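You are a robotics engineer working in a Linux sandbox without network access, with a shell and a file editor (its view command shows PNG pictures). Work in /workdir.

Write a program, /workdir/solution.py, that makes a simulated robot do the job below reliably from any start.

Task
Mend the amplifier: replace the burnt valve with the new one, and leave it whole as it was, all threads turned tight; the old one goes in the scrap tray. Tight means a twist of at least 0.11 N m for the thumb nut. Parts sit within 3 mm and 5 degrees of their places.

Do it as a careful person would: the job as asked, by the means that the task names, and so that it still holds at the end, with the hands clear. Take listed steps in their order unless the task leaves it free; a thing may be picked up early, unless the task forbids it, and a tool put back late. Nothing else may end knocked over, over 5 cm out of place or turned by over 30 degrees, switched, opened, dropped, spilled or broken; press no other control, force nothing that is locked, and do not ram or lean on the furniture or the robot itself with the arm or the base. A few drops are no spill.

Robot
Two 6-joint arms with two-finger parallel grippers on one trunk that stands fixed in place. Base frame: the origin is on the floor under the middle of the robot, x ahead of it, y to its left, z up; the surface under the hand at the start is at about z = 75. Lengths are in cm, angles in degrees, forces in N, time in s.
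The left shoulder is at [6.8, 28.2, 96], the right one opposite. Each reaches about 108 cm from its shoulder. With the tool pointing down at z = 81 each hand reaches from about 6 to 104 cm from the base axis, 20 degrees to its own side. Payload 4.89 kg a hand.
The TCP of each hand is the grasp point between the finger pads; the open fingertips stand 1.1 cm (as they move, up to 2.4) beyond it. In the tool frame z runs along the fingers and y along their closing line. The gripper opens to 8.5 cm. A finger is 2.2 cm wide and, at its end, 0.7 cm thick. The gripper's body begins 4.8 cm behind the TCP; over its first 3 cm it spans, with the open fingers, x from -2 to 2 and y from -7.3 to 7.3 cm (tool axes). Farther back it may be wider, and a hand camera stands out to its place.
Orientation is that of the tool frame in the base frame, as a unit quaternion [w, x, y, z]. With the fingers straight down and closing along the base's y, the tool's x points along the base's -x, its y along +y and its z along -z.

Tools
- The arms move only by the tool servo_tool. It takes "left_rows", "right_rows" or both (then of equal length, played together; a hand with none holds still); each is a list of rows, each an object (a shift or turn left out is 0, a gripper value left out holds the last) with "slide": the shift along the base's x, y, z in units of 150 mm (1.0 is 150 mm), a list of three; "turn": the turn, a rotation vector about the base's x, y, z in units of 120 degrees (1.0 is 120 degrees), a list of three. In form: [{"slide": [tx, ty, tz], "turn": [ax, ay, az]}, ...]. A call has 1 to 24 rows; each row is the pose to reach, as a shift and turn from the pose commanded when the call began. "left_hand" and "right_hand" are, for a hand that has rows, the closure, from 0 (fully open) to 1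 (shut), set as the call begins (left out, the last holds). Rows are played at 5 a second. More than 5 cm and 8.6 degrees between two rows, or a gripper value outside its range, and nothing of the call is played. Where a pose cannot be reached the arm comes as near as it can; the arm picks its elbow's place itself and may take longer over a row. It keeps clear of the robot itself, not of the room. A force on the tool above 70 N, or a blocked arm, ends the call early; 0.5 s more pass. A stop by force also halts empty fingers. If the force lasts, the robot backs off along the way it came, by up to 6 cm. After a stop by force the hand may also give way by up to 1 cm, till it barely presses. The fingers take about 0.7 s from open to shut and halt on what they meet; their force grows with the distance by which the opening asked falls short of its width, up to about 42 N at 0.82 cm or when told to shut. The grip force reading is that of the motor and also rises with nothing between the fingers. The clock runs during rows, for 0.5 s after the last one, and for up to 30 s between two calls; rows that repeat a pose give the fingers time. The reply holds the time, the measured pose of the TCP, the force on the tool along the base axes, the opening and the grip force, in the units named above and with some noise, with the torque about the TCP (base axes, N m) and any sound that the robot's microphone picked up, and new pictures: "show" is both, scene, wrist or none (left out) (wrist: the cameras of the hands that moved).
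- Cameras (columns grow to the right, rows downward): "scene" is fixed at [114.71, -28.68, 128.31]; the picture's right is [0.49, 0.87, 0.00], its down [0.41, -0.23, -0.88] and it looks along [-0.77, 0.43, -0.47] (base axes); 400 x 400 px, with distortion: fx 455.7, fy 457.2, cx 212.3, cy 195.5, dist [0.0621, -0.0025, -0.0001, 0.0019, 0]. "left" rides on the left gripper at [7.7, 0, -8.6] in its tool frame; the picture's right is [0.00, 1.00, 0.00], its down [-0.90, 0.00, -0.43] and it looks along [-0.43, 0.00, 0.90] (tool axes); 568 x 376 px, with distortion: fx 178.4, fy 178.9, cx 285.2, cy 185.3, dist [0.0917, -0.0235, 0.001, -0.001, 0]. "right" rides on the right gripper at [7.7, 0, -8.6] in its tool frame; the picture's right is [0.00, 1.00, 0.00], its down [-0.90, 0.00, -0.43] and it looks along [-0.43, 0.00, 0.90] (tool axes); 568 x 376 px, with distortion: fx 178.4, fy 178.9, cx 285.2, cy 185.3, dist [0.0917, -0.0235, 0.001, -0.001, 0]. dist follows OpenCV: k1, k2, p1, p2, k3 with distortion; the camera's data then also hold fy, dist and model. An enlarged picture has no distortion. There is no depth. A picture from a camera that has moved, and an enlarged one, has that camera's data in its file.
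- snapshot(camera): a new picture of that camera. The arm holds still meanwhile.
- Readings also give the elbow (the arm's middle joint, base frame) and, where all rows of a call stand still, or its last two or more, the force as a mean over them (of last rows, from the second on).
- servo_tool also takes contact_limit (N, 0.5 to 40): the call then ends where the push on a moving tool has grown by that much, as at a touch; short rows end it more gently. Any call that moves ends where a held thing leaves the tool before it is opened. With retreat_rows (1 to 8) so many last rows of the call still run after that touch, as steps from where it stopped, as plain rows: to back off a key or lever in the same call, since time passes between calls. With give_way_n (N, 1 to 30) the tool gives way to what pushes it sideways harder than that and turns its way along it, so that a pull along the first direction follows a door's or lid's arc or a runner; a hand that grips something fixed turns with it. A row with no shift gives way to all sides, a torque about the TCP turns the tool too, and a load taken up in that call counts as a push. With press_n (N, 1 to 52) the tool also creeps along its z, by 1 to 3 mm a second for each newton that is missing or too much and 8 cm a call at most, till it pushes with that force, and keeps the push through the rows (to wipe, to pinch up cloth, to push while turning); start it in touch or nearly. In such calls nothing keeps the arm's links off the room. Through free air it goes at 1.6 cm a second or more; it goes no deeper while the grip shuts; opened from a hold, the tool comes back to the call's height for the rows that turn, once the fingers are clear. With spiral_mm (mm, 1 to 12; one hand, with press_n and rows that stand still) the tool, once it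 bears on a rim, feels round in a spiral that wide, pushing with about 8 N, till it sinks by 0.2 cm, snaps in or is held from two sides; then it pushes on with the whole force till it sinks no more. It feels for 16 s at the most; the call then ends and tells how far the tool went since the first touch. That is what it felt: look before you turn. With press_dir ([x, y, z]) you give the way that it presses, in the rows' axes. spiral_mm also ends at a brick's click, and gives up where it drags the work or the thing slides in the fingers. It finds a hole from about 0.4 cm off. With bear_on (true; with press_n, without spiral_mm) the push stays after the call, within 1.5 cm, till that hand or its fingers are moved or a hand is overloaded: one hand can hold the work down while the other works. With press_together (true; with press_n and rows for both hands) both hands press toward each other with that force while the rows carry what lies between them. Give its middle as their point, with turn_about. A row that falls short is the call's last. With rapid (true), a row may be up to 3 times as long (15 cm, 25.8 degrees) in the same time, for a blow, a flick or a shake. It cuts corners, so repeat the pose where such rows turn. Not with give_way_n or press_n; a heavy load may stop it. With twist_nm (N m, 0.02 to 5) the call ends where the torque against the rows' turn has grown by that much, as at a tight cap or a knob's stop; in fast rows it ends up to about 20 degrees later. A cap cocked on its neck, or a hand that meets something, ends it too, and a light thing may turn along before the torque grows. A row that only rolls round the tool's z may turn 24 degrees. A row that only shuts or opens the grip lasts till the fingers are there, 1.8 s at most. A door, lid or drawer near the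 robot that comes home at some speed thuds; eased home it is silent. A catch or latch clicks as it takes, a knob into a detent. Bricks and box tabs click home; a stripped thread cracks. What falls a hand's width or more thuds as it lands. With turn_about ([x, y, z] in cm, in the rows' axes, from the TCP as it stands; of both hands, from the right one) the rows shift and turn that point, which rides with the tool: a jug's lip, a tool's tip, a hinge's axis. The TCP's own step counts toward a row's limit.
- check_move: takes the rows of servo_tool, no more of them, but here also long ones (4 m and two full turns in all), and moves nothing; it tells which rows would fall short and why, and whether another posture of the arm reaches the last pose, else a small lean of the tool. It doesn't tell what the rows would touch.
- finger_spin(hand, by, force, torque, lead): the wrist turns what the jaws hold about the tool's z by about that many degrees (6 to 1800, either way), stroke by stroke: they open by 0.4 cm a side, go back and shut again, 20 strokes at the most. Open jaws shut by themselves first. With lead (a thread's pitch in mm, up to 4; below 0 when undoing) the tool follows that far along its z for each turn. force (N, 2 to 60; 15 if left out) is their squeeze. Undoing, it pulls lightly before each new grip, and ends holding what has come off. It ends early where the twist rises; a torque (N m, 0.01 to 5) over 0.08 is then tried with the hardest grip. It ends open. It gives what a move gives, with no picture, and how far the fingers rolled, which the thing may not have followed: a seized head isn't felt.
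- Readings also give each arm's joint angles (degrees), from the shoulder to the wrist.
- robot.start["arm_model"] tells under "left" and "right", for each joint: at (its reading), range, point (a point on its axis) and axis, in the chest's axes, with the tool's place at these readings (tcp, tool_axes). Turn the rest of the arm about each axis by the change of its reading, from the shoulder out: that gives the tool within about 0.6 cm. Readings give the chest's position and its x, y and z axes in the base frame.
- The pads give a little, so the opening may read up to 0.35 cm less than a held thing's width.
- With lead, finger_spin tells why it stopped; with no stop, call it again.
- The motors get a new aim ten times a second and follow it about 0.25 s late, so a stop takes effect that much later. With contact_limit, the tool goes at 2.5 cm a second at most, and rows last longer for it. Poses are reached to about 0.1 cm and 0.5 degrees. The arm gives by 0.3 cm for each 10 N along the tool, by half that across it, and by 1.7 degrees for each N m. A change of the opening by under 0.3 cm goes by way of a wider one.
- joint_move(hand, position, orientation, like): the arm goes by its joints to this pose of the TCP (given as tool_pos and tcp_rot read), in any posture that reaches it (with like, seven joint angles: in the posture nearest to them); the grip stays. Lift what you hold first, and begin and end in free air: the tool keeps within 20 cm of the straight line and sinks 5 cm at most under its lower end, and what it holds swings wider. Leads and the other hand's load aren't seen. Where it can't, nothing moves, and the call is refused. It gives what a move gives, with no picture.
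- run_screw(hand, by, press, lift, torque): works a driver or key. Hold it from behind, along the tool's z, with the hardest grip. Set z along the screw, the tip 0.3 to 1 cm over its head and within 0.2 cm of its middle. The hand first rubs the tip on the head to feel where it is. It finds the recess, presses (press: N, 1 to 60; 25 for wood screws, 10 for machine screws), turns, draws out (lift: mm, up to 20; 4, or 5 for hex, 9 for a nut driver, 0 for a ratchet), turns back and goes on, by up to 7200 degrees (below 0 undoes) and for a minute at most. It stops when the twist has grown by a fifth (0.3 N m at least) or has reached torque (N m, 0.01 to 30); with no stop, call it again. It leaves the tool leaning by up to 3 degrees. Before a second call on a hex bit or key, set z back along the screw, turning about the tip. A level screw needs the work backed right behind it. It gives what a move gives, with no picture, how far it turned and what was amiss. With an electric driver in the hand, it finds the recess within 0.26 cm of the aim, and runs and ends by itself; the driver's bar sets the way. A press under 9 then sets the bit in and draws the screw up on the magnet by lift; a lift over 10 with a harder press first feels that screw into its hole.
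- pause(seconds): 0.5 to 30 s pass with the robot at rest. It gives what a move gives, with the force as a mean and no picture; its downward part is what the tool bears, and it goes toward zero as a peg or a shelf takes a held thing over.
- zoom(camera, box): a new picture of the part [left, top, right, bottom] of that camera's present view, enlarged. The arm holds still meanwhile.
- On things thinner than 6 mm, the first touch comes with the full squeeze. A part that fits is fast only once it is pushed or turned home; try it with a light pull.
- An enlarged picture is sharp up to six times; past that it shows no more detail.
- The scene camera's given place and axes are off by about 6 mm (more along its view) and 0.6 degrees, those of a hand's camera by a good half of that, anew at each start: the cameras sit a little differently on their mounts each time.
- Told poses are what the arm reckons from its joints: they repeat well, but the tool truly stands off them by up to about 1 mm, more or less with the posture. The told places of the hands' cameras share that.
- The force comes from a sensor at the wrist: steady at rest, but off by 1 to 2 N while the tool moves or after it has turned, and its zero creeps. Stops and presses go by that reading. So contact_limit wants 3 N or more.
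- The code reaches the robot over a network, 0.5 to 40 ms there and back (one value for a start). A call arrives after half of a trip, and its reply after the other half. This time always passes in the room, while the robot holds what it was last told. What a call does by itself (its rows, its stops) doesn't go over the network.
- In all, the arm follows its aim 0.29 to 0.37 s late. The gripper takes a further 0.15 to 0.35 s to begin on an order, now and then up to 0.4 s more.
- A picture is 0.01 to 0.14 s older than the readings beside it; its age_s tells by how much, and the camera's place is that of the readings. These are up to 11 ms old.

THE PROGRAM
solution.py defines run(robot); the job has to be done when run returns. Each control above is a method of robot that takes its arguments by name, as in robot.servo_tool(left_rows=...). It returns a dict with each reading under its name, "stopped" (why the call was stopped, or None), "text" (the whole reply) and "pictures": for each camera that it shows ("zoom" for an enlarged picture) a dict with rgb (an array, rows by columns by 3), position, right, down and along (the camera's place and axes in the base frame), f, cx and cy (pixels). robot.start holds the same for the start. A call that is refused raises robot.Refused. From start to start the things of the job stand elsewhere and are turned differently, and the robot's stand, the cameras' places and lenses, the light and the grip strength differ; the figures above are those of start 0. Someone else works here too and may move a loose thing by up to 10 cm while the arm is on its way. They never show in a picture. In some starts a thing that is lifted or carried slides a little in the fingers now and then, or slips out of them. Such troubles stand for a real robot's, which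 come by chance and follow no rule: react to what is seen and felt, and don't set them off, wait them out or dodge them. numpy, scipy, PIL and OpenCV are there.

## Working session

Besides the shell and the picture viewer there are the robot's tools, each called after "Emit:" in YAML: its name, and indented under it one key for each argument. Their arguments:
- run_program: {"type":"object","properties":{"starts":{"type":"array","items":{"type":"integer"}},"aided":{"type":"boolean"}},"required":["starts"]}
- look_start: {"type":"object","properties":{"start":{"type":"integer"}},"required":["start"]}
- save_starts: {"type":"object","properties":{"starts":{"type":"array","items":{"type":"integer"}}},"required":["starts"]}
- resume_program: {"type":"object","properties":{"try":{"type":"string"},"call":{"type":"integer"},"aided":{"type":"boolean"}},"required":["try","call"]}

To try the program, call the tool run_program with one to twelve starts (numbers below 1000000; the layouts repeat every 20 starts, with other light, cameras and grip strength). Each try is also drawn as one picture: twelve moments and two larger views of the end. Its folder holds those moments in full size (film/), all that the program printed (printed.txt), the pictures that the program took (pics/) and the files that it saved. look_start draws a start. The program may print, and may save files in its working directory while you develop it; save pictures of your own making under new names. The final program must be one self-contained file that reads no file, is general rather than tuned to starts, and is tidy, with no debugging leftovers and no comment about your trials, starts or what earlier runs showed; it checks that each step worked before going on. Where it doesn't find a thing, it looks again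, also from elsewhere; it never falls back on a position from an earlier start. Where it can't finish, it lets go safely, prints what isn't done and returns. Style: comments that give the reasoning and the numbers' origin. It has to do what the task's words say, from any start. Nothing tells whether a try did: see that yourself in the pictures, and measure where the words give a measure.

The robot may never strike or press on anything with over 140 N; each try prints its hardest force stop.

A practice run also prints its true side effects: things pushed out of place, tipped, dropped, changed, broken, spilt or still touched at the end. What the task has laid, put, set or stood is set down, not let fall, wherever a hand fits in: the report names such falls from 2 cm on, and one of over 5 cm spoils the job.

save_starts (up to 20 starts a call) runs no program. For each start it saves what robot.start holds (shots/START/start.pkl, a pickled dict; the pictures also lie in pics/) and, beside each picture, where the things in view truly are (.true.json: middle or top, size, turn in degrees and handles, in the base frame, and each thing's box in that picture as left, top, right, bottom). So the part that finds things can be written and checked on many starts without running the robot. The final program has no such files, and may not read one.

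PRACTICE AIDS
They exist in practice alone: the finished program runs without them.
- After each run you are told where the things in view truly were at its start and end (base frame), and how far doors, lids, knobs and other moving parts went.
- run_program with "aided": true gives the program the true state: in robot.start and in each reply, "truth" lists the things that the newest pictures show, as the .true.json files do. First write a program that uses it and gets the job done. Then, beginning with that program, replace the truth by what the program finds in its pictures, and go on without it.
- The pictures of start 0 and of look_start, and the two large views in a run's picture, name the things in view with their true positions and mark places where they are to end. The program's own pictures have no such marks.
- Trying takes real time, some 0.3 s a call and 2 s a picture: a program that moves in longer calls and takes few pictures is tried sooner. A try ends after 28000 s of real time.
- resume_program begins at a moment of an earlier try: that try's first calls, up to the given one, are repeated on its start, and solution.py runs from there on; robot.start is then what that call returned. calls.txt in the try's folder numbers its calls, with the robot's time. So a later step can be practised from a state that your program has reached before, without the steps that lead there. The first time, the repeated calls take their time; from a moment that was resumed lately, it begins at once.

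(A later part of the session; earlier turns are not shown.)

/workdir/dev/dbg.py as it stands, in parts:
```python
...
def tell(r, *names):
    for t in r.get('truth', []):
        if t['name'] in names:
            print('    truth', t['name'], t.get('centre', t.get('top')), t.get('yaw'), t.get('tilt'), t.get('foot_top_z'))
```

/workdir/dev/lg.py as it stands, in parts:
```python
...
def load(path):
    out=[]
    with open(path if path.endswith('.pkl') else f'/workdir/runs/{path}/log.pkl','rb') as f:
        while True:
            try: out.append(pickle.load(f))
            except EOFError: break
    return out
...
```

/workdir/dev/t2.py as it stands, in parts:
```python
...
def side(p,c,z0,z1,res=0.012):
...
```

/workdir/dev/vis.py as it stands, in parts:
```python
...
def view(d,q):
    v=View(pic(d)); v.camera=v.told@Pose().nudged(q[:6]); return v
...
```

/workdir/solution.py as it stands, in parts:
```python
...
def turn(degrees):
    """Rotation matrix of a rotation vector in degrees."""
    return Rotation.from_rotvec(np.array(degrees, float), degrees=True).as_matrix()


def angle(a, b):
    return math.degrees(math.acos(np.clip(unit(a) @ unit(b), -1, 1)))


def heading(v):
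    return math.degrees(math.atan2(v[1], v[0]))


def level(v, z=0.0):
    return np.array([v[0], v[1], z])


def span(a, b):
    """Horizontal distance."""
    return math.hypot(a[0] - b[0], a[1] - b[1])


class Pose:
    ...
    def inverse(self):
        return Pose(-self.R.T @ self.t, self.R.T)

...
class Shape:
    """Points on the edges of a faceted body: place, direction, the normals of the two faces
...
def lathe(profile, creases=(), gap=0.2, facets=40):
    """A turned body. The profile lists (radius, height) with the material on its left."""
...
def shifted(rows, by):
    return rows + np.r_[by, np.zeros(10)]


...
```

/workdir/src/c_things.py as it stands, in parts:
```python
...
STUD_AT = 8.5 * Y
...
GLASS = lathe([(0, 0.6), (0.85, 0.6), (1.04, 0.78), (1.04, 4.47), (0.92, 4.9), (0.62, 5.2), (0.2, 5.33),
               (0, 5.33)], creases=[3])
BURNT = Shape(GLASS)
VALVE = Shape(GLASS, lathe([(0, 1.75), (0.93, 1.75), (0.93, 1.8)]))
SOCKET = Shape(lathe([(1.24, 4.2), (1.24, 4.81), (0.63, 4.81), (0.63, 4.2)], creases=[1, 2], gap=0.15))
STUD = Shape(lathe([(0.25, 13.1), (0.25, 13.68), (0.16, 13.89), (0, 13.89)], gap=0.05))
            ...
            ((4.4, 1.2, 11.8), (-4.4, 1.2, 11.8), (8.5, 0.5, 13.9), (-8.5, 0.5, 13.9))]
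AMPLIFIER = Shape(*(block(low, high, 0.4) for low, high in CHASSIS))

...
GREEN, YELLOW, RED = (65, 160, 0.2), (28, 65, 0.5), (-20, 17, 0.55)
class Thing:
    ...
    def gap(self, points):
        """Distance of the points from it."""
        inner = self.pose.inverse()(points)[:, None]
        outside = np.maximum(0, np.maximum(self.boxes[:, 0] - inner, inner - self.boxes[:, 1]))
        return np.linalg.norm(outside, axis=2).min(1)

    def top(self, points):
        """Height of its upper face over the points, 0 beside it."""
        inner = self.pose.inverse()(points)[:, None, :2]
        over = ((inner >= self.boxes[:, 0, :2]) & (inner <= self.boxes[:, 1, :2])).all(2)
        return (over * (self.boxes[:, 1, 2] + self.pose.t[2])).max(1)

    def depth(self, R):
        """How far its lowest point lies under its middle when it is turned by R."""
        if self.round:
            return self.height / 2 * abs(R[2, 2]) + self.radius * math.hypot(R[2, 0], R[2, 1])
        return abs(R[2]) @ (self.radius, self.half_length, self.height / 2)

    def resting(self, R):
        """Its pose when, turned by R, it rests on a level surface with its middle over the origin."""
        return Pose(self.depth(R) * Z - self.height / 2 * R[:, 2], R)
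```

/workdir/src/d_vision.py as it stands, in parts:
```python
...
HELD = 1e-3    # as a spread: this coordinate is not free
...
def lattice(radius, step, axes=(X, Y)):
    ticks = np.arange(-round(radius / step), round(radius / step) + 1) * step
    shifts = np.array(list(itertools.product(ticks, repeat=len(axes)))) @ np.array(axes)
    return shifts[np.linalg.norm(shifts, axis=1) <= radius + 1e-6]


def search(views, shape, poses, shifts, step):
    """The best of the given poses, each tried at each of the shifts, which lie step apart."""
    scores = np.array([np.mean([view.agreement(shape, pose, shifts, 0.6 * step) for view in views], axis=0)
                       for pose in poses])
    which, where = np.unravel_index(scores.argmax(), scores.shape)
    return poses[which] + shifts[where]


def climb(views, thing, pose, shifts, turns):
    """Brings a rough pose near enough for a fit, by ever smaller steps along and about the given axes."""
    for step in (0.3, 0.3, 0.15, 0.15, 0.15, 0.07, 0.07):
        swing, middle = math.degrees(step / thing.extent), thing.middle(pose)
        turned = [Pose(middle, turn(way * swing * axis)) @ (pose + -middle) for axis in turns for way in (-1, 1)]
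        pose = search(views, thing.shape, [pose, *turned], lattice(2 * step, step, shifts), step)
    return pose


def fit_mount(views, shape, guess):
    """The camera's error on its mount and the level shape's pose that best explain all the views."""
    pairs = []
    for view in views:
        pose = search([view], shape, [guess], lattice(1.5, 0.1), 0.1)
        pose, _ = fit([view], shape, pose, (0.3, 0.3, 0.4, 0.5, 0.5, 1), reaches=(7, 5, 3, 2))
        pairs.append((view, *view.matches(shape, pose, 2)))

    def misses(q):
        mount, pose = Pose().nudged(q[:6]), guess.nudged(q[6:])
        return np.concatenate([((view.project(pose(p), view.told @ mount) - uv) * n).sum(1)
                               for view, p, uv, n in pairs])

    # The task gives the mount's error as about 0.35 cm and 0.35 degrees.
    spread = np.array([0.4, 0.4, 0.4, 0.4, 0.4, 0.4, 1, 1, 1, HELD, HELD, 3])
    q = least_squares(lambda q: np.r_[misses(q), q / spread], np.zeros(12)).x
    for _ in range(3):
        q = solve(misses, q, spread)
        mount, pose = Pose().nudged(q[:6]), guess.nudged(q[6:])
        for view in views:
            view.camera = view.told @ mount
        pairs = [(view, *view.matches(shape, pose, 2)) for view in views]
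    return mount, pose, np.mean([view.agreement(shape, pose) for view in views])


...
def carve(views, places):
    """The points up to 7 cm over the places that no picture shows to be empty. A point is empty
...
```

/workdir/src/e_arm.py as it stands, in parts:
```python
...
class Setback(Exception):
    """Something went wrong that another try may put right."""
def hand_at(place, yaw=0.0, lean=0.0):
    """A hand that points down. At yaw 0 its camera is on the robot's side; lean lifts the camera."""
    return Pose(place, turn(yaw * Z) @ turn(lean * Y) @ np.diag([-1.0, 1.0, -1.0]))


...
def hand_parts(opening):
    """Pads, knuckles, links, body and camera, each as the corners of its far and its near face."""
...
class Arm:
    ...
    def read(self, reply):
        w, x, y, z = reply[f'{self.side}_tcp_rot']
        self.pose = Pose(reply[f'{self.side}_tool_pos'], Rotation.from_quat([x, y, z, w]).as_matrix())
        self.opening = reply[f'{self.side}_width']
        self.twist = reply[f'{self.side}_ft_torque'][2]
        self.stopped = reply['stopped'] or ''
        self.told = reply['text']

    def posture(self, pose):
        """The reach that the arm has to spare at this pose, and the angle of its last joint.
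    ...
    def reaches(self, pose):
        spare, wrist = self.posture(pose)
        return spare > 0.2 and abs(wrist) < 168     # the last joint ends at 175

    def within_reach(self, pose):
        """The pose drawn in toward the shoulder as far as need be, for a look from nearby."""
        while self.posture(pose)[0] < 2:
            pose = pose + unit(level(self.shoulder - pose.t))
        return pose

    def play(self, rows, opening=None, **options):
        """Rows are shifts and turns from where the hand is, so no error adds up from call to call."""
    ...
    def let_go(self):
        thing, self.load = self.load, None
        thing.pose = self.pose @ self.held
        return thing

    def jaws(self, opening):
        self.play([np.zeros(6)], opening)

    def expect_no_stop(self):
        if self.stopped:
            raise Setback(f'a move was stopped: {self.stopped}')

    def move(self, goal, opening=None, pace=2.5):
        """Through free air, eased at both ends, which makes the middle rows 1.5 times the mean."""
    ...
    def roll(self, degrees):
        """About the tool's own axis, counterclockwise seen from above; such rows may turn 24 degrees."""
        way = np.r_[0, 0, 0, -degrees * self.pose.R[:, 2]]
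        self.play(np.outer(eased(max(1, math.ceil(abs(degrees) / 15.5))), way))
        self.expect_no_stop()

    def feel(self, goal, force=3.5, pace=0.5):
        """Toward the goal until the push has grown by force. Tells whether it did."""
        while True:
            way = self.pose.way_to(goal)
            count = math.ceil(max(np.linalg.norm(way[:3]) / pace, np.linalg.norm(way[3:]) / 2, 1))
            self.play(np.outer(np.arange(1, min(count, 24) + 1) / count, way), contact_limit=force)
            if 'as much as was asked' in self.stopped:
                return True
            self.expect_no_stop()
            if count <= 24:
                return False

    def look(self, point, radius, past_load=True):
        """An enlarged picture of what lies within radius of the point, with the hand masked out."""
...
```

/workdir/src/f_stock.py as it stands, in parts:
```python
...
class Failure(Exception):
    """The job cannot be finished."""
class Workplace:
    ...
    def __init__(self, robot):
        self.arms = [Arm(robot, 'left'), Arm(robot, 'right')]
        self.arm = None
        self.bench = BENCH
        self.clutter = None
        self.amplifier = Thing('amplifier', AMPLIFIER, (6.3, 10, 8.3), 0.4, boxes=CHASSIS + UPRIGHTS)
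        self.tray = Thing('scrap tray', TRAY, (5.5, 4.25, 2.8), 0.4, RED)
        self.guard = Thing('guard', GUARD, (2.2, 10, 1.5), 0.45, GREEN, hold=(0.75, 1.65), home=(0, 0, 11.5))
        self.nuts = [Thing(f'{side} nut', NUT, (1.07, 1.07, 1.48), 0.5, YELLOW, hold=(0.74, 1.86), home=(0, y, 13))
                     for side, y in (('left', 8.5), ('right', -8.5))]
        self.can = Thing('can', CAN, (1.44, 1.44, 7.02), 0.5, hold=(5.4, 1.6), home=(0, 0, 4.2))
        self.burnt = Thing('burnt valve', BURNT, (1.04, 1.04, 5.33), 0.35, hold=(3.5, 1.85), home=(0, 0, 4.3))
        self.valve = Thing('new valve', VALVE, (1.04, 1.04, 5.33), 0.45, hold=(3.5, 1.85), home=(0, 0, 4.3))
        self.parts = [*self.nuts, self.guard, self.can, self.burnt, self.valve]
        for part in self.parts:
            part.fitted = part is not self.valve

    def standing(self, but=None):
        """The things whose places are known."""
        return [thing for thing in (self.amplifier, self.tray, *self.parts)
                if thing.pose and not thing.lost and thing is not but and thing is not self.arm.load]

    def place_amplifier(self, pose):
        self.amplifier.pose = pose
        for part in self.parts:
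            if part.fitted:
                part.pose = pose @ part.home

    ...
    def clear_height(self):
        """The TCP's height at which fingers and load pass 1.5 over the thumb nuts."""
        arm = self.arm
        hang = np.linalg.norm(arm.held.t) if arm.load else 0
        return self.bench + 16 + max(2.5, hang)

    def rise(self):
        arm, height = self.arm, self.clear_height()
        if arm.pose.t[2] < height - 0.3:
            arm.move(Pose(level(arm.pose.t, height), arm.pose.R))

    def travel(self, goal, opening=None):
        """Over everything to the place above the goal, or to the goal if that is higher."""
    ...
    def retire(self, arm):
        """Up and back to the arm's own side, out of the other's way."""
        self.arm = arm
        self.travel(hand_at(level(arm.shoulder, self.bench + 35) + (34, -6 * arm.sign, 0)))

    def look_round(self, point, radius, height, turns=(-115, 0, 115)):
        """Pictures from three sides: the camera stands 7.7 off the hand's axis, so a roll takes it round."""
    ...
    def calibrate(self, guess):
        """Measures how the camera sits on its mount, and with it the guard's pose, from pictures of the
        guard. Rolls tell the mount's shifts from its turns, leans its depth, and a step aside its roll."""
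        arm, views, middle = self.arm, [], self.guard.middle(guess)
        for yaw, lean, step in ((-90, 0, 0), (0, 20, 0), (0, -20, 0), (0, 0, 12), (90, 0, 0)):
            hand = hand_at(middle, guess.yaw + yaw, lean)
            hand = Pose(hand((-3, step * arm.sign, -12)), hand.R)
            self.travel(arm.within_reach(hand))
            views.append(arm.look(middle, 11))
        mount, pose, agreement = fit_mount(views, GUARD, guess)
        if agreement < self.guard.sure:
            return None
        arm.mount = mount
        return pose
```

View /workdir/view/m.png

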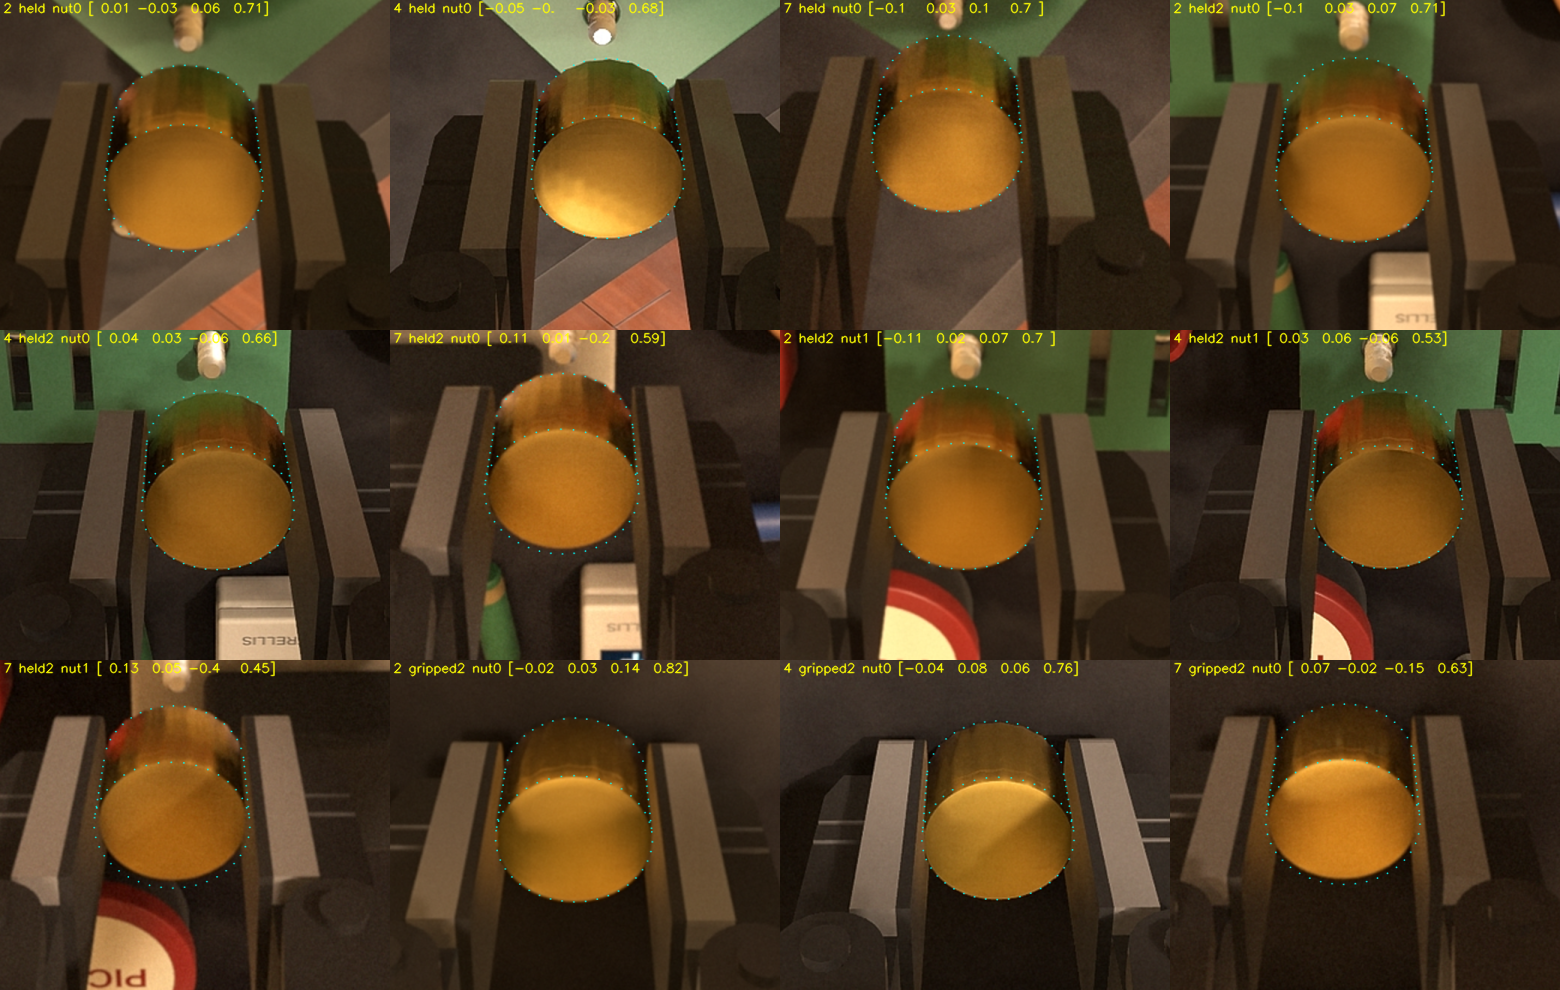

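```bash
cd /workdir && python - <<'E'
p='/workdir/src/d_vision.py'; s=open(p).read()
a=s.index('def climb(');b=s.index('def fit_mount(')
s=s[:a]+'''def turned(thing, pose, axes, steps):
    """The pose turned about the thing's middle, in steps that move its ends by 0.15 cm."""
    swing, middle = math.degrees(0.15 / thing.extent), thing.middle(pose)
    return [Pose(middle, turn(way)) @ (pose + -middle) for way in lattice(steps * swing, swing, axes)]


'''+s[b:]
open(p,'w').write(s)
p='/workdir/src/c_things.py'; s=open(p).read()
s=s.replace('''AMPLIFIER = Shape(''','''TRAY_BOXES = [((-5.5, -4.25, 0), (5.5, 4.25, 0.4)),
              *(((x, -4.25, 0), (x + 0.3, 4.25, 2.8)) for x in (-5.5, 5.2)),
              *(((-5.5, y, 0), (5.5, y + 0.3, 2.8)) for y in (-4.25, 3.95))]
AMPLIFIER = Shape(''')
s=s.replace('''    def resting(self, R):''','''    def stances(self):
        """The ways in which it may rest on a level surface, near enough for a search."""
        if not self.round:
            # It looks the same from either end, and keeps the end that it had.
            swing = min(10, 50 / self.half_length)
            return [turn(((self.pose.yaw if self.pose else 0) + yaw) * Z) for yaw in np.arange(-90, 90, swing)]
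        lying = [turn(yaw * Z) @ turn(90 * Y) for yaw in range(0, 360, 12)]
        return [np.eye(3), turn(180 * Y), *lying]

    def resting(self, R):''')
open(p,'w').write(s)
p='/workdir/src/f_stock.py'; s=open(p).read()
s=s.replace("0.4, RED)","0.45, RED, boxes=TRAY_BOXES)").replace("VALVE, (1.04, 1.04, 5.33), 0.45","VALVE, (1.04, 1.04, 5.33), 0.5")
s=s.replace('''        arm.mount = mount
        return pose
''','''        arm.mount = mount
        return pose

    def choose_arm(self, *hands):
        """Keeps the arm that is at work if it reaches these poses, else changes to the better one."""
        def spare(arm):
            return min(arm.posture(hand)[0] for hand in hands)
        best = max(self.arms, key=spare)
        if spare(self.arm) < 0.2 and best is not self.arm:
            self.retire(self.arm)
            self.arm = best
        if self.arm.mount is None and not self.calibrate(self.guard.pose):
            raise Setback('the guard did not show well enough to check the camera on')

    # ---- looking

    def take_stock(self):
        """Finds everything before anything is taken apart. The green guard is the easiest to tell."""
        for arm in reversed(self.arms):
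            self.retire(arm)
        self.find_guard()
        views = self.survey()
        for thing in (self.tray, self.valve):
            self.find(thing, views)

    def find_guard(self):
        # The middle of what both arms reach first, then the places round it.
        for place in ((68, 8), (68, 38), (68, -22), (45, 20), (45, -10)):
            centre = level(place, self.bench + 11.5)
            views = self.look_round(centre, 22, 33)
            for guess in scan(views, self.guard, centre + lattice(26, 0.5), self.guard.stances(), 0.5, keep=2):
                pose = self.calibrate(guess)
                if pose:
                    self.bench = pose.t[2] - self.guard.home.t[2]
                    return self.place_amplifier(self.facing(pose @ self.guard.home.inverse(), views))
        raise Failure('the amplifier was not found')

    def facing(self, pose, views):
        """The guard is alike at both ends; the chassis tells which way the amplifier faces."""
        return max((pose, pose @ Pose(R=turn(180 * Z))),
                   key=lambda way: sum(view.agreement(AMPLIFIER, way, slack=0.3)[0] for view in views))

    def work_area(self, step, ahead=0):
        """Places on the bench round the amplifier, with more room on the working arm's side."""
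        places = lattice(46, step)
        return self.amplifier.pose.t + places[abs(places[:, 0]) < 18] + (1 + ahead, 8 * self.arm.sign, 0)

    def survey(self, ahead=0):
        """Pictures of the work area from three stations; they also tell where the bench is free."""
        centre = self.work_area(1, ahead).mean(0)
        views = [view for y in (-24, 0, 24) for view in self.look_round(centre + y * self.arm.sign * Y, 18, 25)]
        if not ahead:
            points = carve(views, self.work_area(0.5))
            known = np.min([thing.gap(points) for thing in self.standing()], axis=0) < 1.5
            self.clutter = cKDTree(points[~known])
        return views

    def supports(self, thing, places):
        """The places raised to whatever the thing could rest on there."""
        heights = np.max([other.top(places) for other in self.standing(but=thing)], axis=0)
        on_top = places.copy()
        on_top[:, 2] = np.maximum(heights, self.bench)
        if not thing.home:
            return places
        # A part may also have fallen back to its home, wholly or in part.
        home = self.amplifier.pose(thing.home.t)
        return np.concatenate([on_top, *(home + lattice(0.6, 0.2) + z * Z for z in (0, 0.4, 0.8, 1.2))])

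    def find(self, thing, views=None):
        """Looks round the place where it was last, then over the whole work area, then farther off."""
        step = 0.3 if thing.round else 0.5
        thing.lost = True
        for ahead in (None, 0, 14, -14):
            if ahead is None and thing.pose:
                centre = level(thing.middle(), self.bench)
                views, places = self.look_round(centre + 4 * Z, 14, 24), centre + lattice(14, step)
            else:
                views, places = views if ahead is None else self.survey(ahead), self.work_area(step, ahead or 0)
            for guess in scan(views, thing, self.supports(thing, places), thing.stances(), step, keep=4):
                if self.inspect(thing, guess):
                    return
        raise Failure(f'the {thing.name} was not found')

    def inspect(self, thing, guess):
        """Measures the thing's pose from three sides, if it is near the guess."""
        views = self.look_round(thing.middle(guess), thing.extent + 2, 0)
        pose = guess
        for _ in range(2):
            axes = pose.R.T[[0, 1 if thing.round else 2]]
            pose = search(views, thing.shape, turned(thing, pose, axes, 3), lattice(0.5, 0.1, (X, Y, Z)), 0.1)
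        pose, agreement = fit(views, thing.shape, pose, (0.2, 0.2, 0.2, 3, 3, 3))
        if math.radians(pose.tilt) * thing.extent < 0.2:
            pose, agreement = fit(views, thing.shape, Pose(pose.t, turn(pose.yaw * Z)), (0.2, 0.2, 0.2, HELD, HELD, 1))
        taken = any(other.gap(thing.middle(pose)[None])[0] == 0 for other in self.standing(but=thing)
                    if other.round and not other.fitted)
        if agreement < thing.sure or taken:
            return False
        thing.pose, thing.lost = pose, False
        if thing is self.amplifier:
            self.place_amplifier(Pose(level(pose.t, self.bench), turn(pose.yaw * Z)))
        return True

    def glance(self, thing):
        """One picture from where the hand is, to see that the thing is still there, and just where."""
        views = [self.arm.look(thing.middle(), thing.extent + 1.5)]
        upright = thing.round and thing.pose.tilt % 180 < 10
        pose = search(views, thing.shape, [thing.pose], lattice(1.4, 0.07), 0.07)
        pose, agreement = fit(views, thing.shape, pose, (0.2, 0.2, HELD, HELD, HELD, HELD if upright else 2))
        if agreement < 0.8 * thing.sure:
            thing.lost = True
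            raise Setback(f'the {thing.name} is not where it was')
        thing.pose = pose

    def sight(self, shape, offset, height, hand):
        """Where a feature of the amplifier is, seen past the load with the hand turned as it will work.
        Told poses are off by up to 0.1 with the posture; a look from the same posture cancels that."""
        arm, pose = self.arm, self.amplifier.pose + self.amplifier.pose.R @ offset
        aside = (5, 0, 0) if arm.load.round else (6, 6 * np.sign(hand.R[:, 1] @ (hand.t - arm.shoulder)), 0)
        self.travel(arm.within_reach(Pose(pose.t - hand.R @ aside, hand.R)))
        views = [arm.look(pose(height * Z), 3)]
        pose = search(views, shape, [pose], lattice(0.6, 0.03), 0.03)
        pose, agreement = fit(views, shape, pose, (0.1, 0.1, HELD, HELD, HELD, HELD), reaches=(3, 2))
        if agreement < 0.35:
            self.amplifier.lost = True
            raise Setback('the amplifier is not where it was')
        return pose.t
''')
open(p,'w').write(s)
E
cat > src/g_job.py <<'E'
# ---------------------------------------------------------------- handling

ROOM = 1.4      # the jaws open this much wider than a part
SQUEEZE = 0.8   # and shut this much narrower, which gives about their full force
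STEEPEST = 60   # the hand's largest lean, camera up: there its wrist just clears the bench
TIGHT = 0.2     # N m: well over the 0.11 asked, and about where the pads begin to slip
# Where a part stands on a rim, it is tried at these shifts; the nut fits within 0.12 cm of its stud.
FEEL_ROUND = [np.zeros(3)] + [turn(a * Z) @ (r * X) for r, n in ((0.15, 6), (0.3, 10)) for a in np.arange(n) * 360 / n]


class Job(Workplace):
    def __init__(self, robot):
        super().__init__(robot)
        self.bumps = []          # poses at which the hand met something unforeseen

    def risk(self, hand, opening, part):
        """How much of the hand, and of the camera's line of sight, would be within 1 cm of something."""
        corners = hand_parts(opening)
        lines = np.linspace(corners[:, 0], corners[:, 1], 6)
        skin = np.concatenate([lines, (lines + np.roll(lines, 1, axis=2)) / 2]).reshape(-1, 3)
        points = hand(np.concatenate([skin, np.linspace(self.arm.camera.t, 2 * Z, 12)]))
        gaps = np.min([thing.gap(points) for thing in self.standing(but=part)], axis=0)
        # The clutter's outline is rough, so it counts for less.
        risk = np.sum(np.maximum(0, 1 - gaps) ** 2) + 5 * np.sum(gaps == 0)
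        risk += 0.1 * np.sum(np.maximum(0, 1 - self.clutter.query(points)[0]) ** 2)
        return risk + 10 * sum(span(hand.t, bump.t) < 3 and angle(hand.R[:, 0], bump.R[:, 0]) < 25
                               for bump in self.bumps)

    def best(self, hands, part, costs=None):
        """Of these poses of the hand, the clearest that the arm reaches; little rolling breaks ties."""
        arm, opening = self.arm, 2 * part.radius + ROOM
        rated = [(self.risk(hand, opening, part) + cost + abs(arm.posture(hand)[1]) / 1000, k)
                 for k, (hand, cost) in enumerate(zip(hands, costs or itertools.repeat(0))) if arm.reaches(hand)]
        if not rated:
            raise Failure(f'the arm does not reach where the {part.name} needs it')
        return hands[min(rated)[1]]

    def descend(self, goal):
        if self.arm.feel(goal):
            self.bumps.append(goal)
            raise Setback('the hand met something on its way down')

    def grips(self, part):
        """The poses in which the hand can take the part, and what speaks against each."""
        pose, (height, beyond) = part.pose, part.hold
        point = pose(height * Z)
        if not part.round:
            turns = [(pose.R @ hand_at(point, yaw).R, 0) for yaw in (-90, 90)]
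        elif pose.tilt < 10:
            turns = [(hand_at(point, yaw).R, 0) for yaw in range(0, 360, 15)]
        elif pose.tilt > 170:
            turns = [(hand_at(point, yaw, -30).R, 0) for yaw in range(0, 360, 15)]
        else:
            # The jaws shut across its axis. With the camera down at the part's top end, the hand can
            # then swing it upright; any other grip only serves to carry it to where there is room.
            yaw = heading(pose.R[:, 2]) + 180
            options = [(yaw, -lean) for lean in (30, 15, 0, -15)] + [(yaw + 180, lean) for lean in (15, 0)]
            turns = [(hand_at(point, *option).R, 0 if option == (yaw, -30) or pose.tilt < 55 else 3) for option in options]
        hands = []
        for R, _ in turns:
            hand = Pose(point - beyond * R[:, 2], R)
            lowest = hand(hand_parts(2 * part.radius)[0, 0])[:, 2].min()
            hands.append(hand + max(0, part.middle()[2] - part.depth(pose.R) + 0.2 - lowest) * Z)
        return hands, [cost for _, cost in turns]

    def reach_for(self, part):
        """Ends with the open jaws round the part. It is looked at from just above and again from
        there, since it may be moved while the hand is on its way."""
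        arm = self.arm
        hand = self.best(*self.grips(part)[:1], part, self.grips(part)[1])
        grip = part.pose.inverse() @ hand
        above = (part.middle()[2] + part.depth(part.pose.R) + 3.6 - hand.t[2]) * Z
        self.travel(hand, 2 * part.radius + ROOM)
        self.descend(hand + above)
        self.glance(part)
        arm.move(part.pose @ grip + above)
        self.descend(part.pose @ grip)
        self.glance(part)
        self.descend(part.pose @ grip)

    def take(self, part):
        """Ends with the part in the fingers, clear of where it was."""
        self.choose_arm(*self.stations(part))
        arm, screwed = self.arm, part in self.nuts and part.fitted
        self.reach_for(part)
        if screwed:
            self.unscrew(part)
        else:
            arm.jaws(2 * part.radius - SQUEEZE)
        if abs(arm.opening - 2 * part.radius) > 0.4:
            part.lost = True
            raise Setback(f'the jaws did not shut on the {part.name}')
        held = arm.pose.inverse() @ part.pose
        # The jaws have centred the part between them.
        arm.load, arm.held, part.fitted = part, held + -held(part.hold[0] * Z)[1] * Y, False
        # The valve leaves its socket at 10 N, the other parts with less.
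        if arm.feel(arm.pose + part.height * Z, force=25):
            part.fitted = part in self.nuts
            raise Setback(f'the {part.name} is stuck')
        self.rise()

    def stations(self, part):
        """The poses that one arm has to reach to deal with this part."""
        places = [part.middle(), self.amplifier.pose(part.home.t)]
        hands = [hand_at(level(place, self.clear_height())) for place in places]
        return hands + [hand_at(self.tray.middle(), 180, STEEPEST)] * (part is self.burnt)

    def check_hold(self):
        """Sees how the load sits in the fingers. The camera looks along the plane in which it can slide
        and so judges that plane poorly; a slide straight down is believed unless more fits clearly better."""
        arm, part = self.arm, self.arm.load
        hand, was = arm.pose, arm.pose @ arm.held
        views = [arm.look(part.middle(was), part.extent + 1.5, past_load=False)]
        down = search(views, part.shape, [was], lattice(1.2, 0.03, [hand.R[:, 2]]), 0.05)
        free = search(views, part.shape, turned(part, was, [hand.R[:, 1]], 10),
                      lattice(1.2, 0.06, hand.R.T[[0, 2]]), 0.06)
        down, simple = fit(views, part.shape, hand.inverse() @ down, (HELD / 10, 0.05, 0.3, HELD, HELD, HELD), hand)
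        free, better = fit(views, part.shape, hand.inverse() @ free, (0.2, 0.05, 0.2, HELD, 2, HELD), hand)
        arm.held = free if better > simple + 0.1 else down

    def slant(self):
        """The lean at which the hand would hold its load upright."""
        axis = self.arm.held.R[:, 2]
        return math.degrees(math.atan2(axis[0], -axis[2]))

    def fetch(self, part):
        """Ends with the part upright in the fingers. One that has fallen over is stood up on the bench
        first, a quarter turn at a time."""
        for _ in range(5):
            if self.amplifier.lost or part.lost and part.fitted:
                self.find(self.amplifier)
                part.lost &= not (part.fitted and self.inspect(part, part.pose))
            if not self.arm.load:
                if part.lost:
                    self.find(part)
                self.take(part)
            self.check_hold()
            if abs(self.slant()) < 20:
                return
            self.park(part)
        raise Setback(f'the {part.name} would not stand up')

    def set_down(self, hand):
        """Lowers the load until it bears on what is under it, which should be about here, and lets go."""
        arm = self.arm
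        self.travel(hand)
        touched = arm.feel(hand + 0.8 * Z) or arm.feel(hand + -1.2 * Z, pace=0.1)
        if not touched or arm.pose.t[2] > hand.t[2] + 1.5:
            self.bumps.append(hand)
            raise Setback(f'the {arm.load.name} did not come down where it should')
        self.release()
        self.rise()

    def release(self):
        part = self.arm.let_go()
        self.arm.jaws(2 * part.radius + ROOM)

    def park(self, part):
        """Sets the load down on the bench where there is most room, upright if the grip allows it."""
        arm = self.arm
        lean = STEEPEST + 3 - (STEEPEST + 3 - self.slant()) % 90
        spots = self.work_area(1)
        outline = np.outer(np.linspace(-1, 1, 7), self.amplifier.pose.R[:, 1]) * (part.half_length - part.radius)
        points = (spots[:, None] + outline).reshape(-1, 3)
        # The fifth nearest point of the clutter, since a stain on the mat may have left a few.
        gaps = [self.clutter.query(points, [5])[0][:, 0], *(thing.gap(points) for thing in self.standing())]
        room = np.min(gaps, axis=0).reshape(len(spots), -1).min(1) - part.radius
        merit = np.minimum(room, 6) - 0.05 * np.linalg.norm(spots - self.amplifier.pose.t, axis=1)
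        spot = next(spot for spot in spots[np.argsort(-merit)]
                    if arm.posture(hand_at(spot + 24 * Z))[0] > 1 and all(span(spot, b.t) > 5 for b in self.bumps))
        if part.round:
            # A leaning hand keeps its wrist on the robot's side, where the bench ends.
            yaws = range(135, 226, 15) if lean > 20 else range(0, 360, 15)
            turns = [hand_at(spot, yaw, lean).R @ arm.held.R for yaw in yaws]
        else:
            turns = [self.amplifier.pose.R]
        hand = self.best([(part.resting(R) + spot) @ arm.held.inverse() for R in turns], part)
        self.set_down(hand)
        part.pose = hand @ arm.held

    def clear_away(self, part):
        self.fetch(part)
        self.park(part)

    def discard(self, part):
        """Lays the valve in the tray: leaning far over, its foot is set down and the rest follows."""
        if part.pose and not part.fitted and not self.arm.load and self.in_tray(part):
            return
        self.fetch(part)
        arm, tray = self.arm, self.tray
        if not self.inspect(tray, tray.pose):
            self.find(tray)
        turns = [hand_at(tray.pose.t, yaw, STEEPEST - 3).R @ arm.held.R for yaw in range(135, 226, 15)]
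        hand = self.best([(part.resting(R) + tray.pose(0.4 * Z)) @ arm.held.inverse() for R in turns], part)
        self.travel(hand)
        self.descend(hand + 4 * Z)
        was = tray.pose.t
        self.glance(tray)
        self.set_down(hand + (tray.pose.t - was))
        part.lost = True
        if not self.in_tray(part):
            raise Setback(f'the {part.name} is not in the tray')

    def in_tray(self, part):
        if part.lost:
            self.find(part)
        return np.all(abs(self.tray.pose.inverse()(part.middle())) < (5.2, 3.95, 3.5))

    # ---- putting together

    def aim(self, part):
        """The hand's pose with the load at its home, after a fresh look at what it has to fit."""
        arm, amplifier = self.arm, self.amplifier
        home = amplifier.pose @ part.home
        yaws = range(0, 360, 15) if part.round else [0]
        hand = self.best([home @ Pose(R=turn(yaw * Z)) @ arm.held.inverse() for yaw in yaws], part)
        if part is self.guard:
            left, right = (self.sight(STUD, way * STUD_AT, 13.5, hand) for way in (1, -1))
            self.place_amplifier(Pose((left + right) / 2, turn((heading(left - right) - 90) * Z)))
        else:
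            offset = level(part.home.t)
            shape, height = (STUD, 13.5) if part in self.nuts else (SOCKET, 4.8)
            if part is self.can:
                shape, height = SEATED_VALVE, 7
            self.place_amplifier(amplifier.pose + (self.sight(shape, offset, height, hand) - amplifier.pose(offset)))
        goal = amplifier.pose @ part.home
        if part.round:
            goal = Pose(goal.t, hand.R @ arm.held.R)
        self.travel(goal @ arm.held.inverse())
        self.check_hold()
        if part.round:
            goal = Pose(goal.t, turn((goal.yaw if False else heading((arm.pose.R @ arm.held.R)[:, 0])) * Z))
        return goal @ arm.held.inverse()

    def seat(self, part, rim, force, has_taken):
        """Lowers the load to its home. If it is off, it stops on a rim that much higher."""
        arm, hand = self.arm, self.aim(part)
        for shift in FEEL_ROUND:
            over = hand + shift + (rim + 0.4) * Z
            arm.move(Pose(level(over.t, max(arm.pose.t[2], over.t[2])), over.R))
            if arm.feel(over) and arm.pose.t[2] > over.t[2] + 0.6:
                raise Setback(f'the {part.name} met something over its place')
            # The arm gives by 0.03 cm for each newton.
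            arm.feel(hand + shift + -(0.4 + 0.03 * force) * Z, force, pace=0.1)
            if has_taken(arm.pose.t[2] - hand.t[2]):
                return
            arm.feel(Pose(level(arm.pose.t, over.t[2]), arm.pose.R), force=15)
        raise Setback(f'the {part.name} did not go home')

    def confirm(self, part):
        """Checks that the part sits at its home: within 0.2 cm and 3 degrees, to leave a margin."""
        home = self.amplifier.pose @ part.home
        self.rise()
        part.lost = True
        if not self.inspect(part, home):
            raise Setback(f'the {part.name} is not seen at its place')
        if np.linalg.norm(part.pose.t - home.t) > 0.22 or part.pose.tilt > 3:
            raise Setback(f'the {part.name} does not sit right')
        part.fitted = True

    def put_back(self, part, rim, force):
        self.fetch(part)
        self.seat(part, rim, force, lambda high: high < rim / 2)
        self.release()
        self.confirm(part)

    def unscrew(self, nut):
        arm = self.arm
        start = arm.pose.t[2]
        for _ in range(3):
            arm.spin(by=-1800, force=40, lead=-0.8)
            nut.pose = nut.pose + (arm.pose.t[2] - start) * Z
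            start = arm.pose.t[2]
            if 'come off' in arm.told:
                return
        raise Setback(f'the {nut.name} does not come off')

    def start_thread(self, high):
        """Turns the nut on by one stroke about its own axis; it has taken if it withstands a light pull."""
        arm = self.arm
        if high > 0.3:
            return False
        way = -1 if arm.posture(arm.pose)[1] > -20 else 1
        axis = (arm.pose @ arm.held).t - arm.pose.t
        rows = [np.r_[0, 0, -0.002 * k, 0, 0, -8 * k] for k in range(1, 25)]
        arm.play(rows, turn_about=axis.tolist())
        arm.expect_no_stop()
        return arm.feel(arm.pose + 0.4 * Z, force=4, pace=0.1)

    def screw_on(self, nut):
        if not nut.fitted:
            self.fetch(nut)
            self.seat(nut, 0.85, 3.5, lambda high: self.start_thread(high - 0.45))
            self.release()
        arm = self.arm
        stud = self.amplifier.pose(nut.home.t)
        arm.move(hand_at(level(stud, nut.pose.t[2] + 2.6), heading(-arm.pose.R[:, 0])))
        for _ in range(3):
            arm.spin(by=1800, force=15, torque=TIGHT, lead=0.8)
            if arm.stopped:
                break
        arm.jaws(2 * nut.radius - SQUEEZE)
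        for _ in range(8):
            arm.roll(-3)
        arm.jaws(2 * nut.radius + ROOM)
        self.confirm(nut)

    # ---- the whole

    def withdraw(self):
        """After a setback: straight up, with the load if it comes along freely."""
        arm = self.arm
        if arm.load and not arm.feel(arm.pose + Z, force=15):
            return self.rise()
        if arm.load:
            arm.let_go().lost = True
        arm.jaws(min(arm.opening + 1, 8.5))
        self.rise()

    def persist(self, step, *arguments):
        troubled = False
        for _ in range(8):
            try:
                if troubled:
                    self.withdraw()
                return step(*arguments)
            except Setback as setback:
                print(f'{setback}; trying again')
                troubled = True
        raise Failure('too many setbacks')

    def steps(self):
        """Rims: the socket stands 0.5 over the seated valve's foot, the can's skirt 0.8, and the studs
        1.2 over the guard's plate. Forces: the valve snaps in at 12 N and the can at 4."""
        return [('find the things', self.take_stock),
                *((f'take off the {part.name}', self.clear_away, part) for part in (*self.nuts, self.guard, self.can)),
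                ('lay the burnt valve in the tray', self.discard, self.burnt),
                ('plug in the new valve', self.put_back, self.valve, 0.5, 18),
                ('put the can back', self.put_back, self.can, 0.8, 8),
                ('put the guard back', self.put_back, self.guard, 1.2, 4),
                *((f'screw the {nut.name} tight', self.screw_on, nut) for nut in self.nuts),
                ('take the hand away', lambda: self.retire(self.arm))]


def run(robot):
    job = Job(robot)
    steps = job.steps()
    try:
        while steps:
            job.persist(*steps[0][1:])
            steps.pop(0)
        print('The amplifier is mended.')
    except (Failure, robot.Refused) as failure:
        print(f'Stopped: {failure}. Not done: {"; ".join(step[0] for step in steps)}.')
E
python - <<'E'
p='/workdir/src/e_arm.py'; s=open(p).read()
s=s.replace('''    def feel(self''','''    def spin(self, **orders):
        self.read(self.robot.finger_spin(hand=self.side, **orders))

    def feel(self''')
open(p,'w').write(s)
p='/workdir/src/c_things.py'; s=open(p).read()
s=s.replace('''VALVE = Shape(GLASS, lathe([(0, 1.75), (0.93, 1.75), (0.93, 1.8)]))''','''CLEAR_GLASS = np.vstack([GLASS, lathe([(0, 1.75), (0.93, 1.75), (0.93, 1.8)])])
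VALVE = Shape(CLEAR_GLASS)
SEATED_VALVE = Shape(shifted(CLEAR_GLASS, 4.3 * Z))''')
open(p,'w').write(s)
E
cat > dev/trace.py <<'E'


# ---- development only
import pickle, time as _time
class Logged:
    def __init__(self, robot):
        self._r, self.start, self.Refused = robot, robot.start, robot.Refused
        self._f = open('log.pkl', 'wb'); self.n = -1; self.clock = 0; self.truth = {}
        self._put('start', {}, robot.start)
    def _put(self, name, kw, r):
        self.n += 1; self.clock = r.get('clock', self.clock)
        if r.get('truth'): self.truth = r['truth']
        d = dict(r)
        d['pictures'] = {c: {**p, 'rgb': cv2.imencode('.png', p['rgb'])[1]} for c, p in r.get('pictures', {}).items()}
        pickle.dump((name, '/'.join(_stack[-2:]), kw, d), self._f); self._f.flush()
        heard = [l for l in r['text'].split('\n') if 'heard' in l]
        if r['stopped'] or heard or name == 'finger_spin':
            s = 'right' if 'right_rows' in kw or kw.get('hand') == 'right' else 'left'
            _note(f"! {name} {(r['stopped'] or '')[:70]} {heard} pos {r[s + '_tool_pos']} F {r[s + '_wrist_force']} T {r[s + '_ft_torque'][2]} w {r[s + '_width']}")
    def __getattr__(self, name):
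        fn = getattr(self._r, name)
        def call(**kw):
            r = fn(**kw); self._put(name, kw, r); return r
        return call
_stack = []; _R = []; _ev = []
def _note(s): print(f"{_R[0].n:4d} {_R[0].clock:6.1f} " + ' ' * len(_stack) + s, file=_ev[0], flush=True)
def _show(x):
    if isinstance(x, Pose): return f"[{x.t[0]:.2f} {x.t[1]:.2f} {x.t[2]:.2f} y{x.yaw:.1f} t{x.tilt:.1f}]"
    if isinstance(x, Thing): return x.name
    if isinstance(x, (float, np.floating)): return f"{x:.2f}"
    if isinstance(x, np.ndarray) and x.size < 7: return str(np.round(x, 2))
    if isinstance(x, (bool, int, str, np.bool_)): return str(x)
    if isinstance(x, tuple): return ' '.join(map(_show, x))
    return ''
_TRUE = {'guard': 'valve guard', 'can': 'screening can', 'left nut': 'thumb nut', 'right nut': 'thumb nut'}
def _err(th, pose):
    ts = [t for t in _R[0].truth if t['name'] == _TRUE.get(th.name, th.name) and 'centre' in t]
    if not ts or pose is None: return ''
    mid = pose((2.85 if 'valve' in th.name else 6.95 if th.name == 'amplifier' else th.height / 2) * Z + (3 * X if th.name == 'amplifier' else 0))
    t = min(ts, key=lambda t: np.linalg.norm(mid - t['centre']))
    return f" ERR {th.name} {np.round(mid - t['centre'], 2)} tilt {pose.tilt:.1f}/{t.get('tilt')}"
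def _wrap(owner, name):
    fn = getattr(owner, name)
    def wrapped(self, *a, **k):
        th = next((x for x in a if isinstance(x, Thing)), None)
        _note(f"{name} {_show(a)}"); _stack.append(name + (':' + th.name if th else ''))
        try: out = fn(self, *a, **k)
        except Exception as e:
            _stack.pop(); _note(f"{name} RAISED {e}"); raise
        _stack.pop()
        if name == 'check_hold': _note(f"= held {_show(self.arm.held)} slant {self.slant():.1f}" + _err(self.arm.load, self.arm.pose @ self.arm.held))
        elif name in ('glance', 'inspect'): _note(f"= {_show(out)} {_show(th.pose)}" + _err(th, th.pose))
        elif _show(out): _note(f"= {_show(out)}")
        return out
    setattr(owner, name, wrapped)
for _n in 'calibrate find inspect glance sight survey retire'.split(): _wrap(Workplace, _n)
for _n in 'best take check_hold park discard seat confirm unscrew start_thread screw_on withdraw set_down tighten'.split():
    if hasattr(Job, _n): _wrap(Job, _n)
_fit, _scan, _run = fit, scan, run
def fit(*a, **k):
    out = _fit(*a, **k)
    if not _stack or not _stack[-1].startswith('calibrate'): _note(f"fit {_show(out)}")
    return out
def scan(*a, **k):
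    t = _time.process_time(); out = _scan(*a, **k); _note(f"scan {_time.process_time() - t:.1f}s {_show(tuple(out))}"); return out
def run(robot):
    _ev.append(open('events.txt', 'w')); _R.append(Logged(robot))
    (experiment if 'experiment' in globals() else _run)(_R[0])
E
cat > mk.sh <<'E'
#!/bin/sh
# mk.sh: with tracing (and an experiment file, if given); mk.sh final: the program alone
cd /workdir
if [ "$1" = final ]; then cat src/*.py > solution.py; else cat src/*.py dev/trace.py $1 > solution.py; fi
python -c "import solution" && wc -l solution.py
E
chmod +x mk.sh; ./mk.sh; python -m pyflakes solution.py 2>&1 | head
```

```text
1251 solution.py
python3.13: No module named pyflakes
```

Emit:
run_program:
  starts: [0]
  aided: true

```text
start 0: the program ran to its end; ended at 1815 s after 995 calls; force stops 0; side effects: va guard is still touched; picture: runs/017_start0/film.png
truly, at the start (base frame, cm): valve guard middle [61.0, 13.0, 87.2], turned -90.0 degrees; new valve middle [58.7, 28.5, 77.8], turned -166.0 degrees; power valve middle [61.0, 17.4, 83.1], turned -90.0 degrees; power valve middle [61.0, 8.6, 83.1], turned -90.0 degrees; screening can middle [61.0, 13.0, 82.7], turned -90.0 degrees; thumb nut middle [61.0, 21.5, 88.7], turned -90.0 degrees; thumb nut middle [61.0, 4.5, 88.7], turned -90.0 degrees; burnt valve middle [61.0, 13.0, 82.2], turned -90.0 degrees; scrap top [65.0, -7.0, 75.4], turned -90.0 degrees; valve holder middle [65.0, 30.0, 76.2], turned -90.0 degrees; scrap tray middle [65.0, -7.0, 76.4], turned -90.0 degrees; amplifier middle [64.0, 13.0, 81.9], turned -90.0 degrees; marker middle [75.8, 34.9, 75.7], turned -86.0 degrees; charger switch middle [80.7, 28.6, 78.0], turned to -12.0 degrees (shut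 -12.0, open 12.0); drive middle [81.8, 44.0, 80.8], turned -90.0 degrees; guitar pick middle [76.9, -6.9, 75.1], turned -90.0 degrees
truly, at the end (base frame, cm): valve guard middle [61.0, 12.9, 88.8], turned -88.0 degrees; new valve middle [61.0, 13.0, 82.2], turned 134.0 degrees; power valve middle [61.0, 17.4, 83.1], turned -90.0 degrees; power valve middle [61.0, 8.6, 83.1], turned -90.0 degrees; screening can middle [61.0, 13.0, 82.7], turned -105.0 degrees; thumb nut middle [66.0, 46.0, 75.7], turned 40.0 degrees; thumb nut middle [65.0, 60.0, 75.7], turned -59.0 degrees; burnt valve middle [64.7, -6.9, 76.5], turned 90.0 degrees; scrap top [65.0, -7.0, 75.4], turned -90.0 degrees; amplifier middle [64.0, 13.0, 81.9], turned -90.0 degrees; valve holder middle [65.0, 30.0, 76.2], turned -90.0 degrees; battery middle [80.0, 15.0, 75.7], turned -104.0 degrees; scrap tray middle [65.0, -7.0, 76.4], turned -90.0 degrees; battery middle [81.0, 18.3, 75.7], turned -82.0 degrees; tin lid middle [80.0, 1.0, 77.8], turned -90.0 degrees; pick tin middle [80.0, 1.0, 76.5], turned -90.0 degrees
truly, parts that move: charger switch turns from -12 (shut) to 12 (open) degrees: -12 at the start, -12 to -12 on the way, -12 at the end; second spring contact slides from 0 (shut) to 4 (open) mm: -0 at the start, -0 to -0 on the way, -0 at the end; first spring contact slides from 0 (shut) to 4 (open) mm: -0 at the start, -0 to -0 on the way, -0 at the end; copy button slides from 0 (shut) to 2 (open) mm: -0 at the start, -0 to -0 on the way, -0 at the end; dock switch turns from -12 (shut) to 12 (open) degrees: -12 at the start, -12 to -12 on the way, -12 at the end
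the left nut did not come down where it should; trying again
the left nut did not come down where it should; trying again
the left nut did not come down where it should; trying again
the left nut did not come down where it should; trying again
the left nut did not come down where it should; trying again
the right nut did not come down where it should; trying again
the right nut did not come down where it should; trying again
the right nut did not come down where it should; trying again
the right nut did not come down where it should; trying again
the right nut did not come down where it should; trying again
the right nut did not come down where it should; trying again
the right nut did not come down where it should; trying again
the guard did not go home; trying again
the guard did not go home; trying again
the guard did not go home; trying again
the guard did not go home; trying again
the guard did not go home; trying again
the guard did not go home; trying again
the guard did not go home; trying again
the guard did not go home; trying again
Stopped: too many setbacks. Not done: put the guard back; screw the left nut tight; screw the right nut tight; take the hand away.
```

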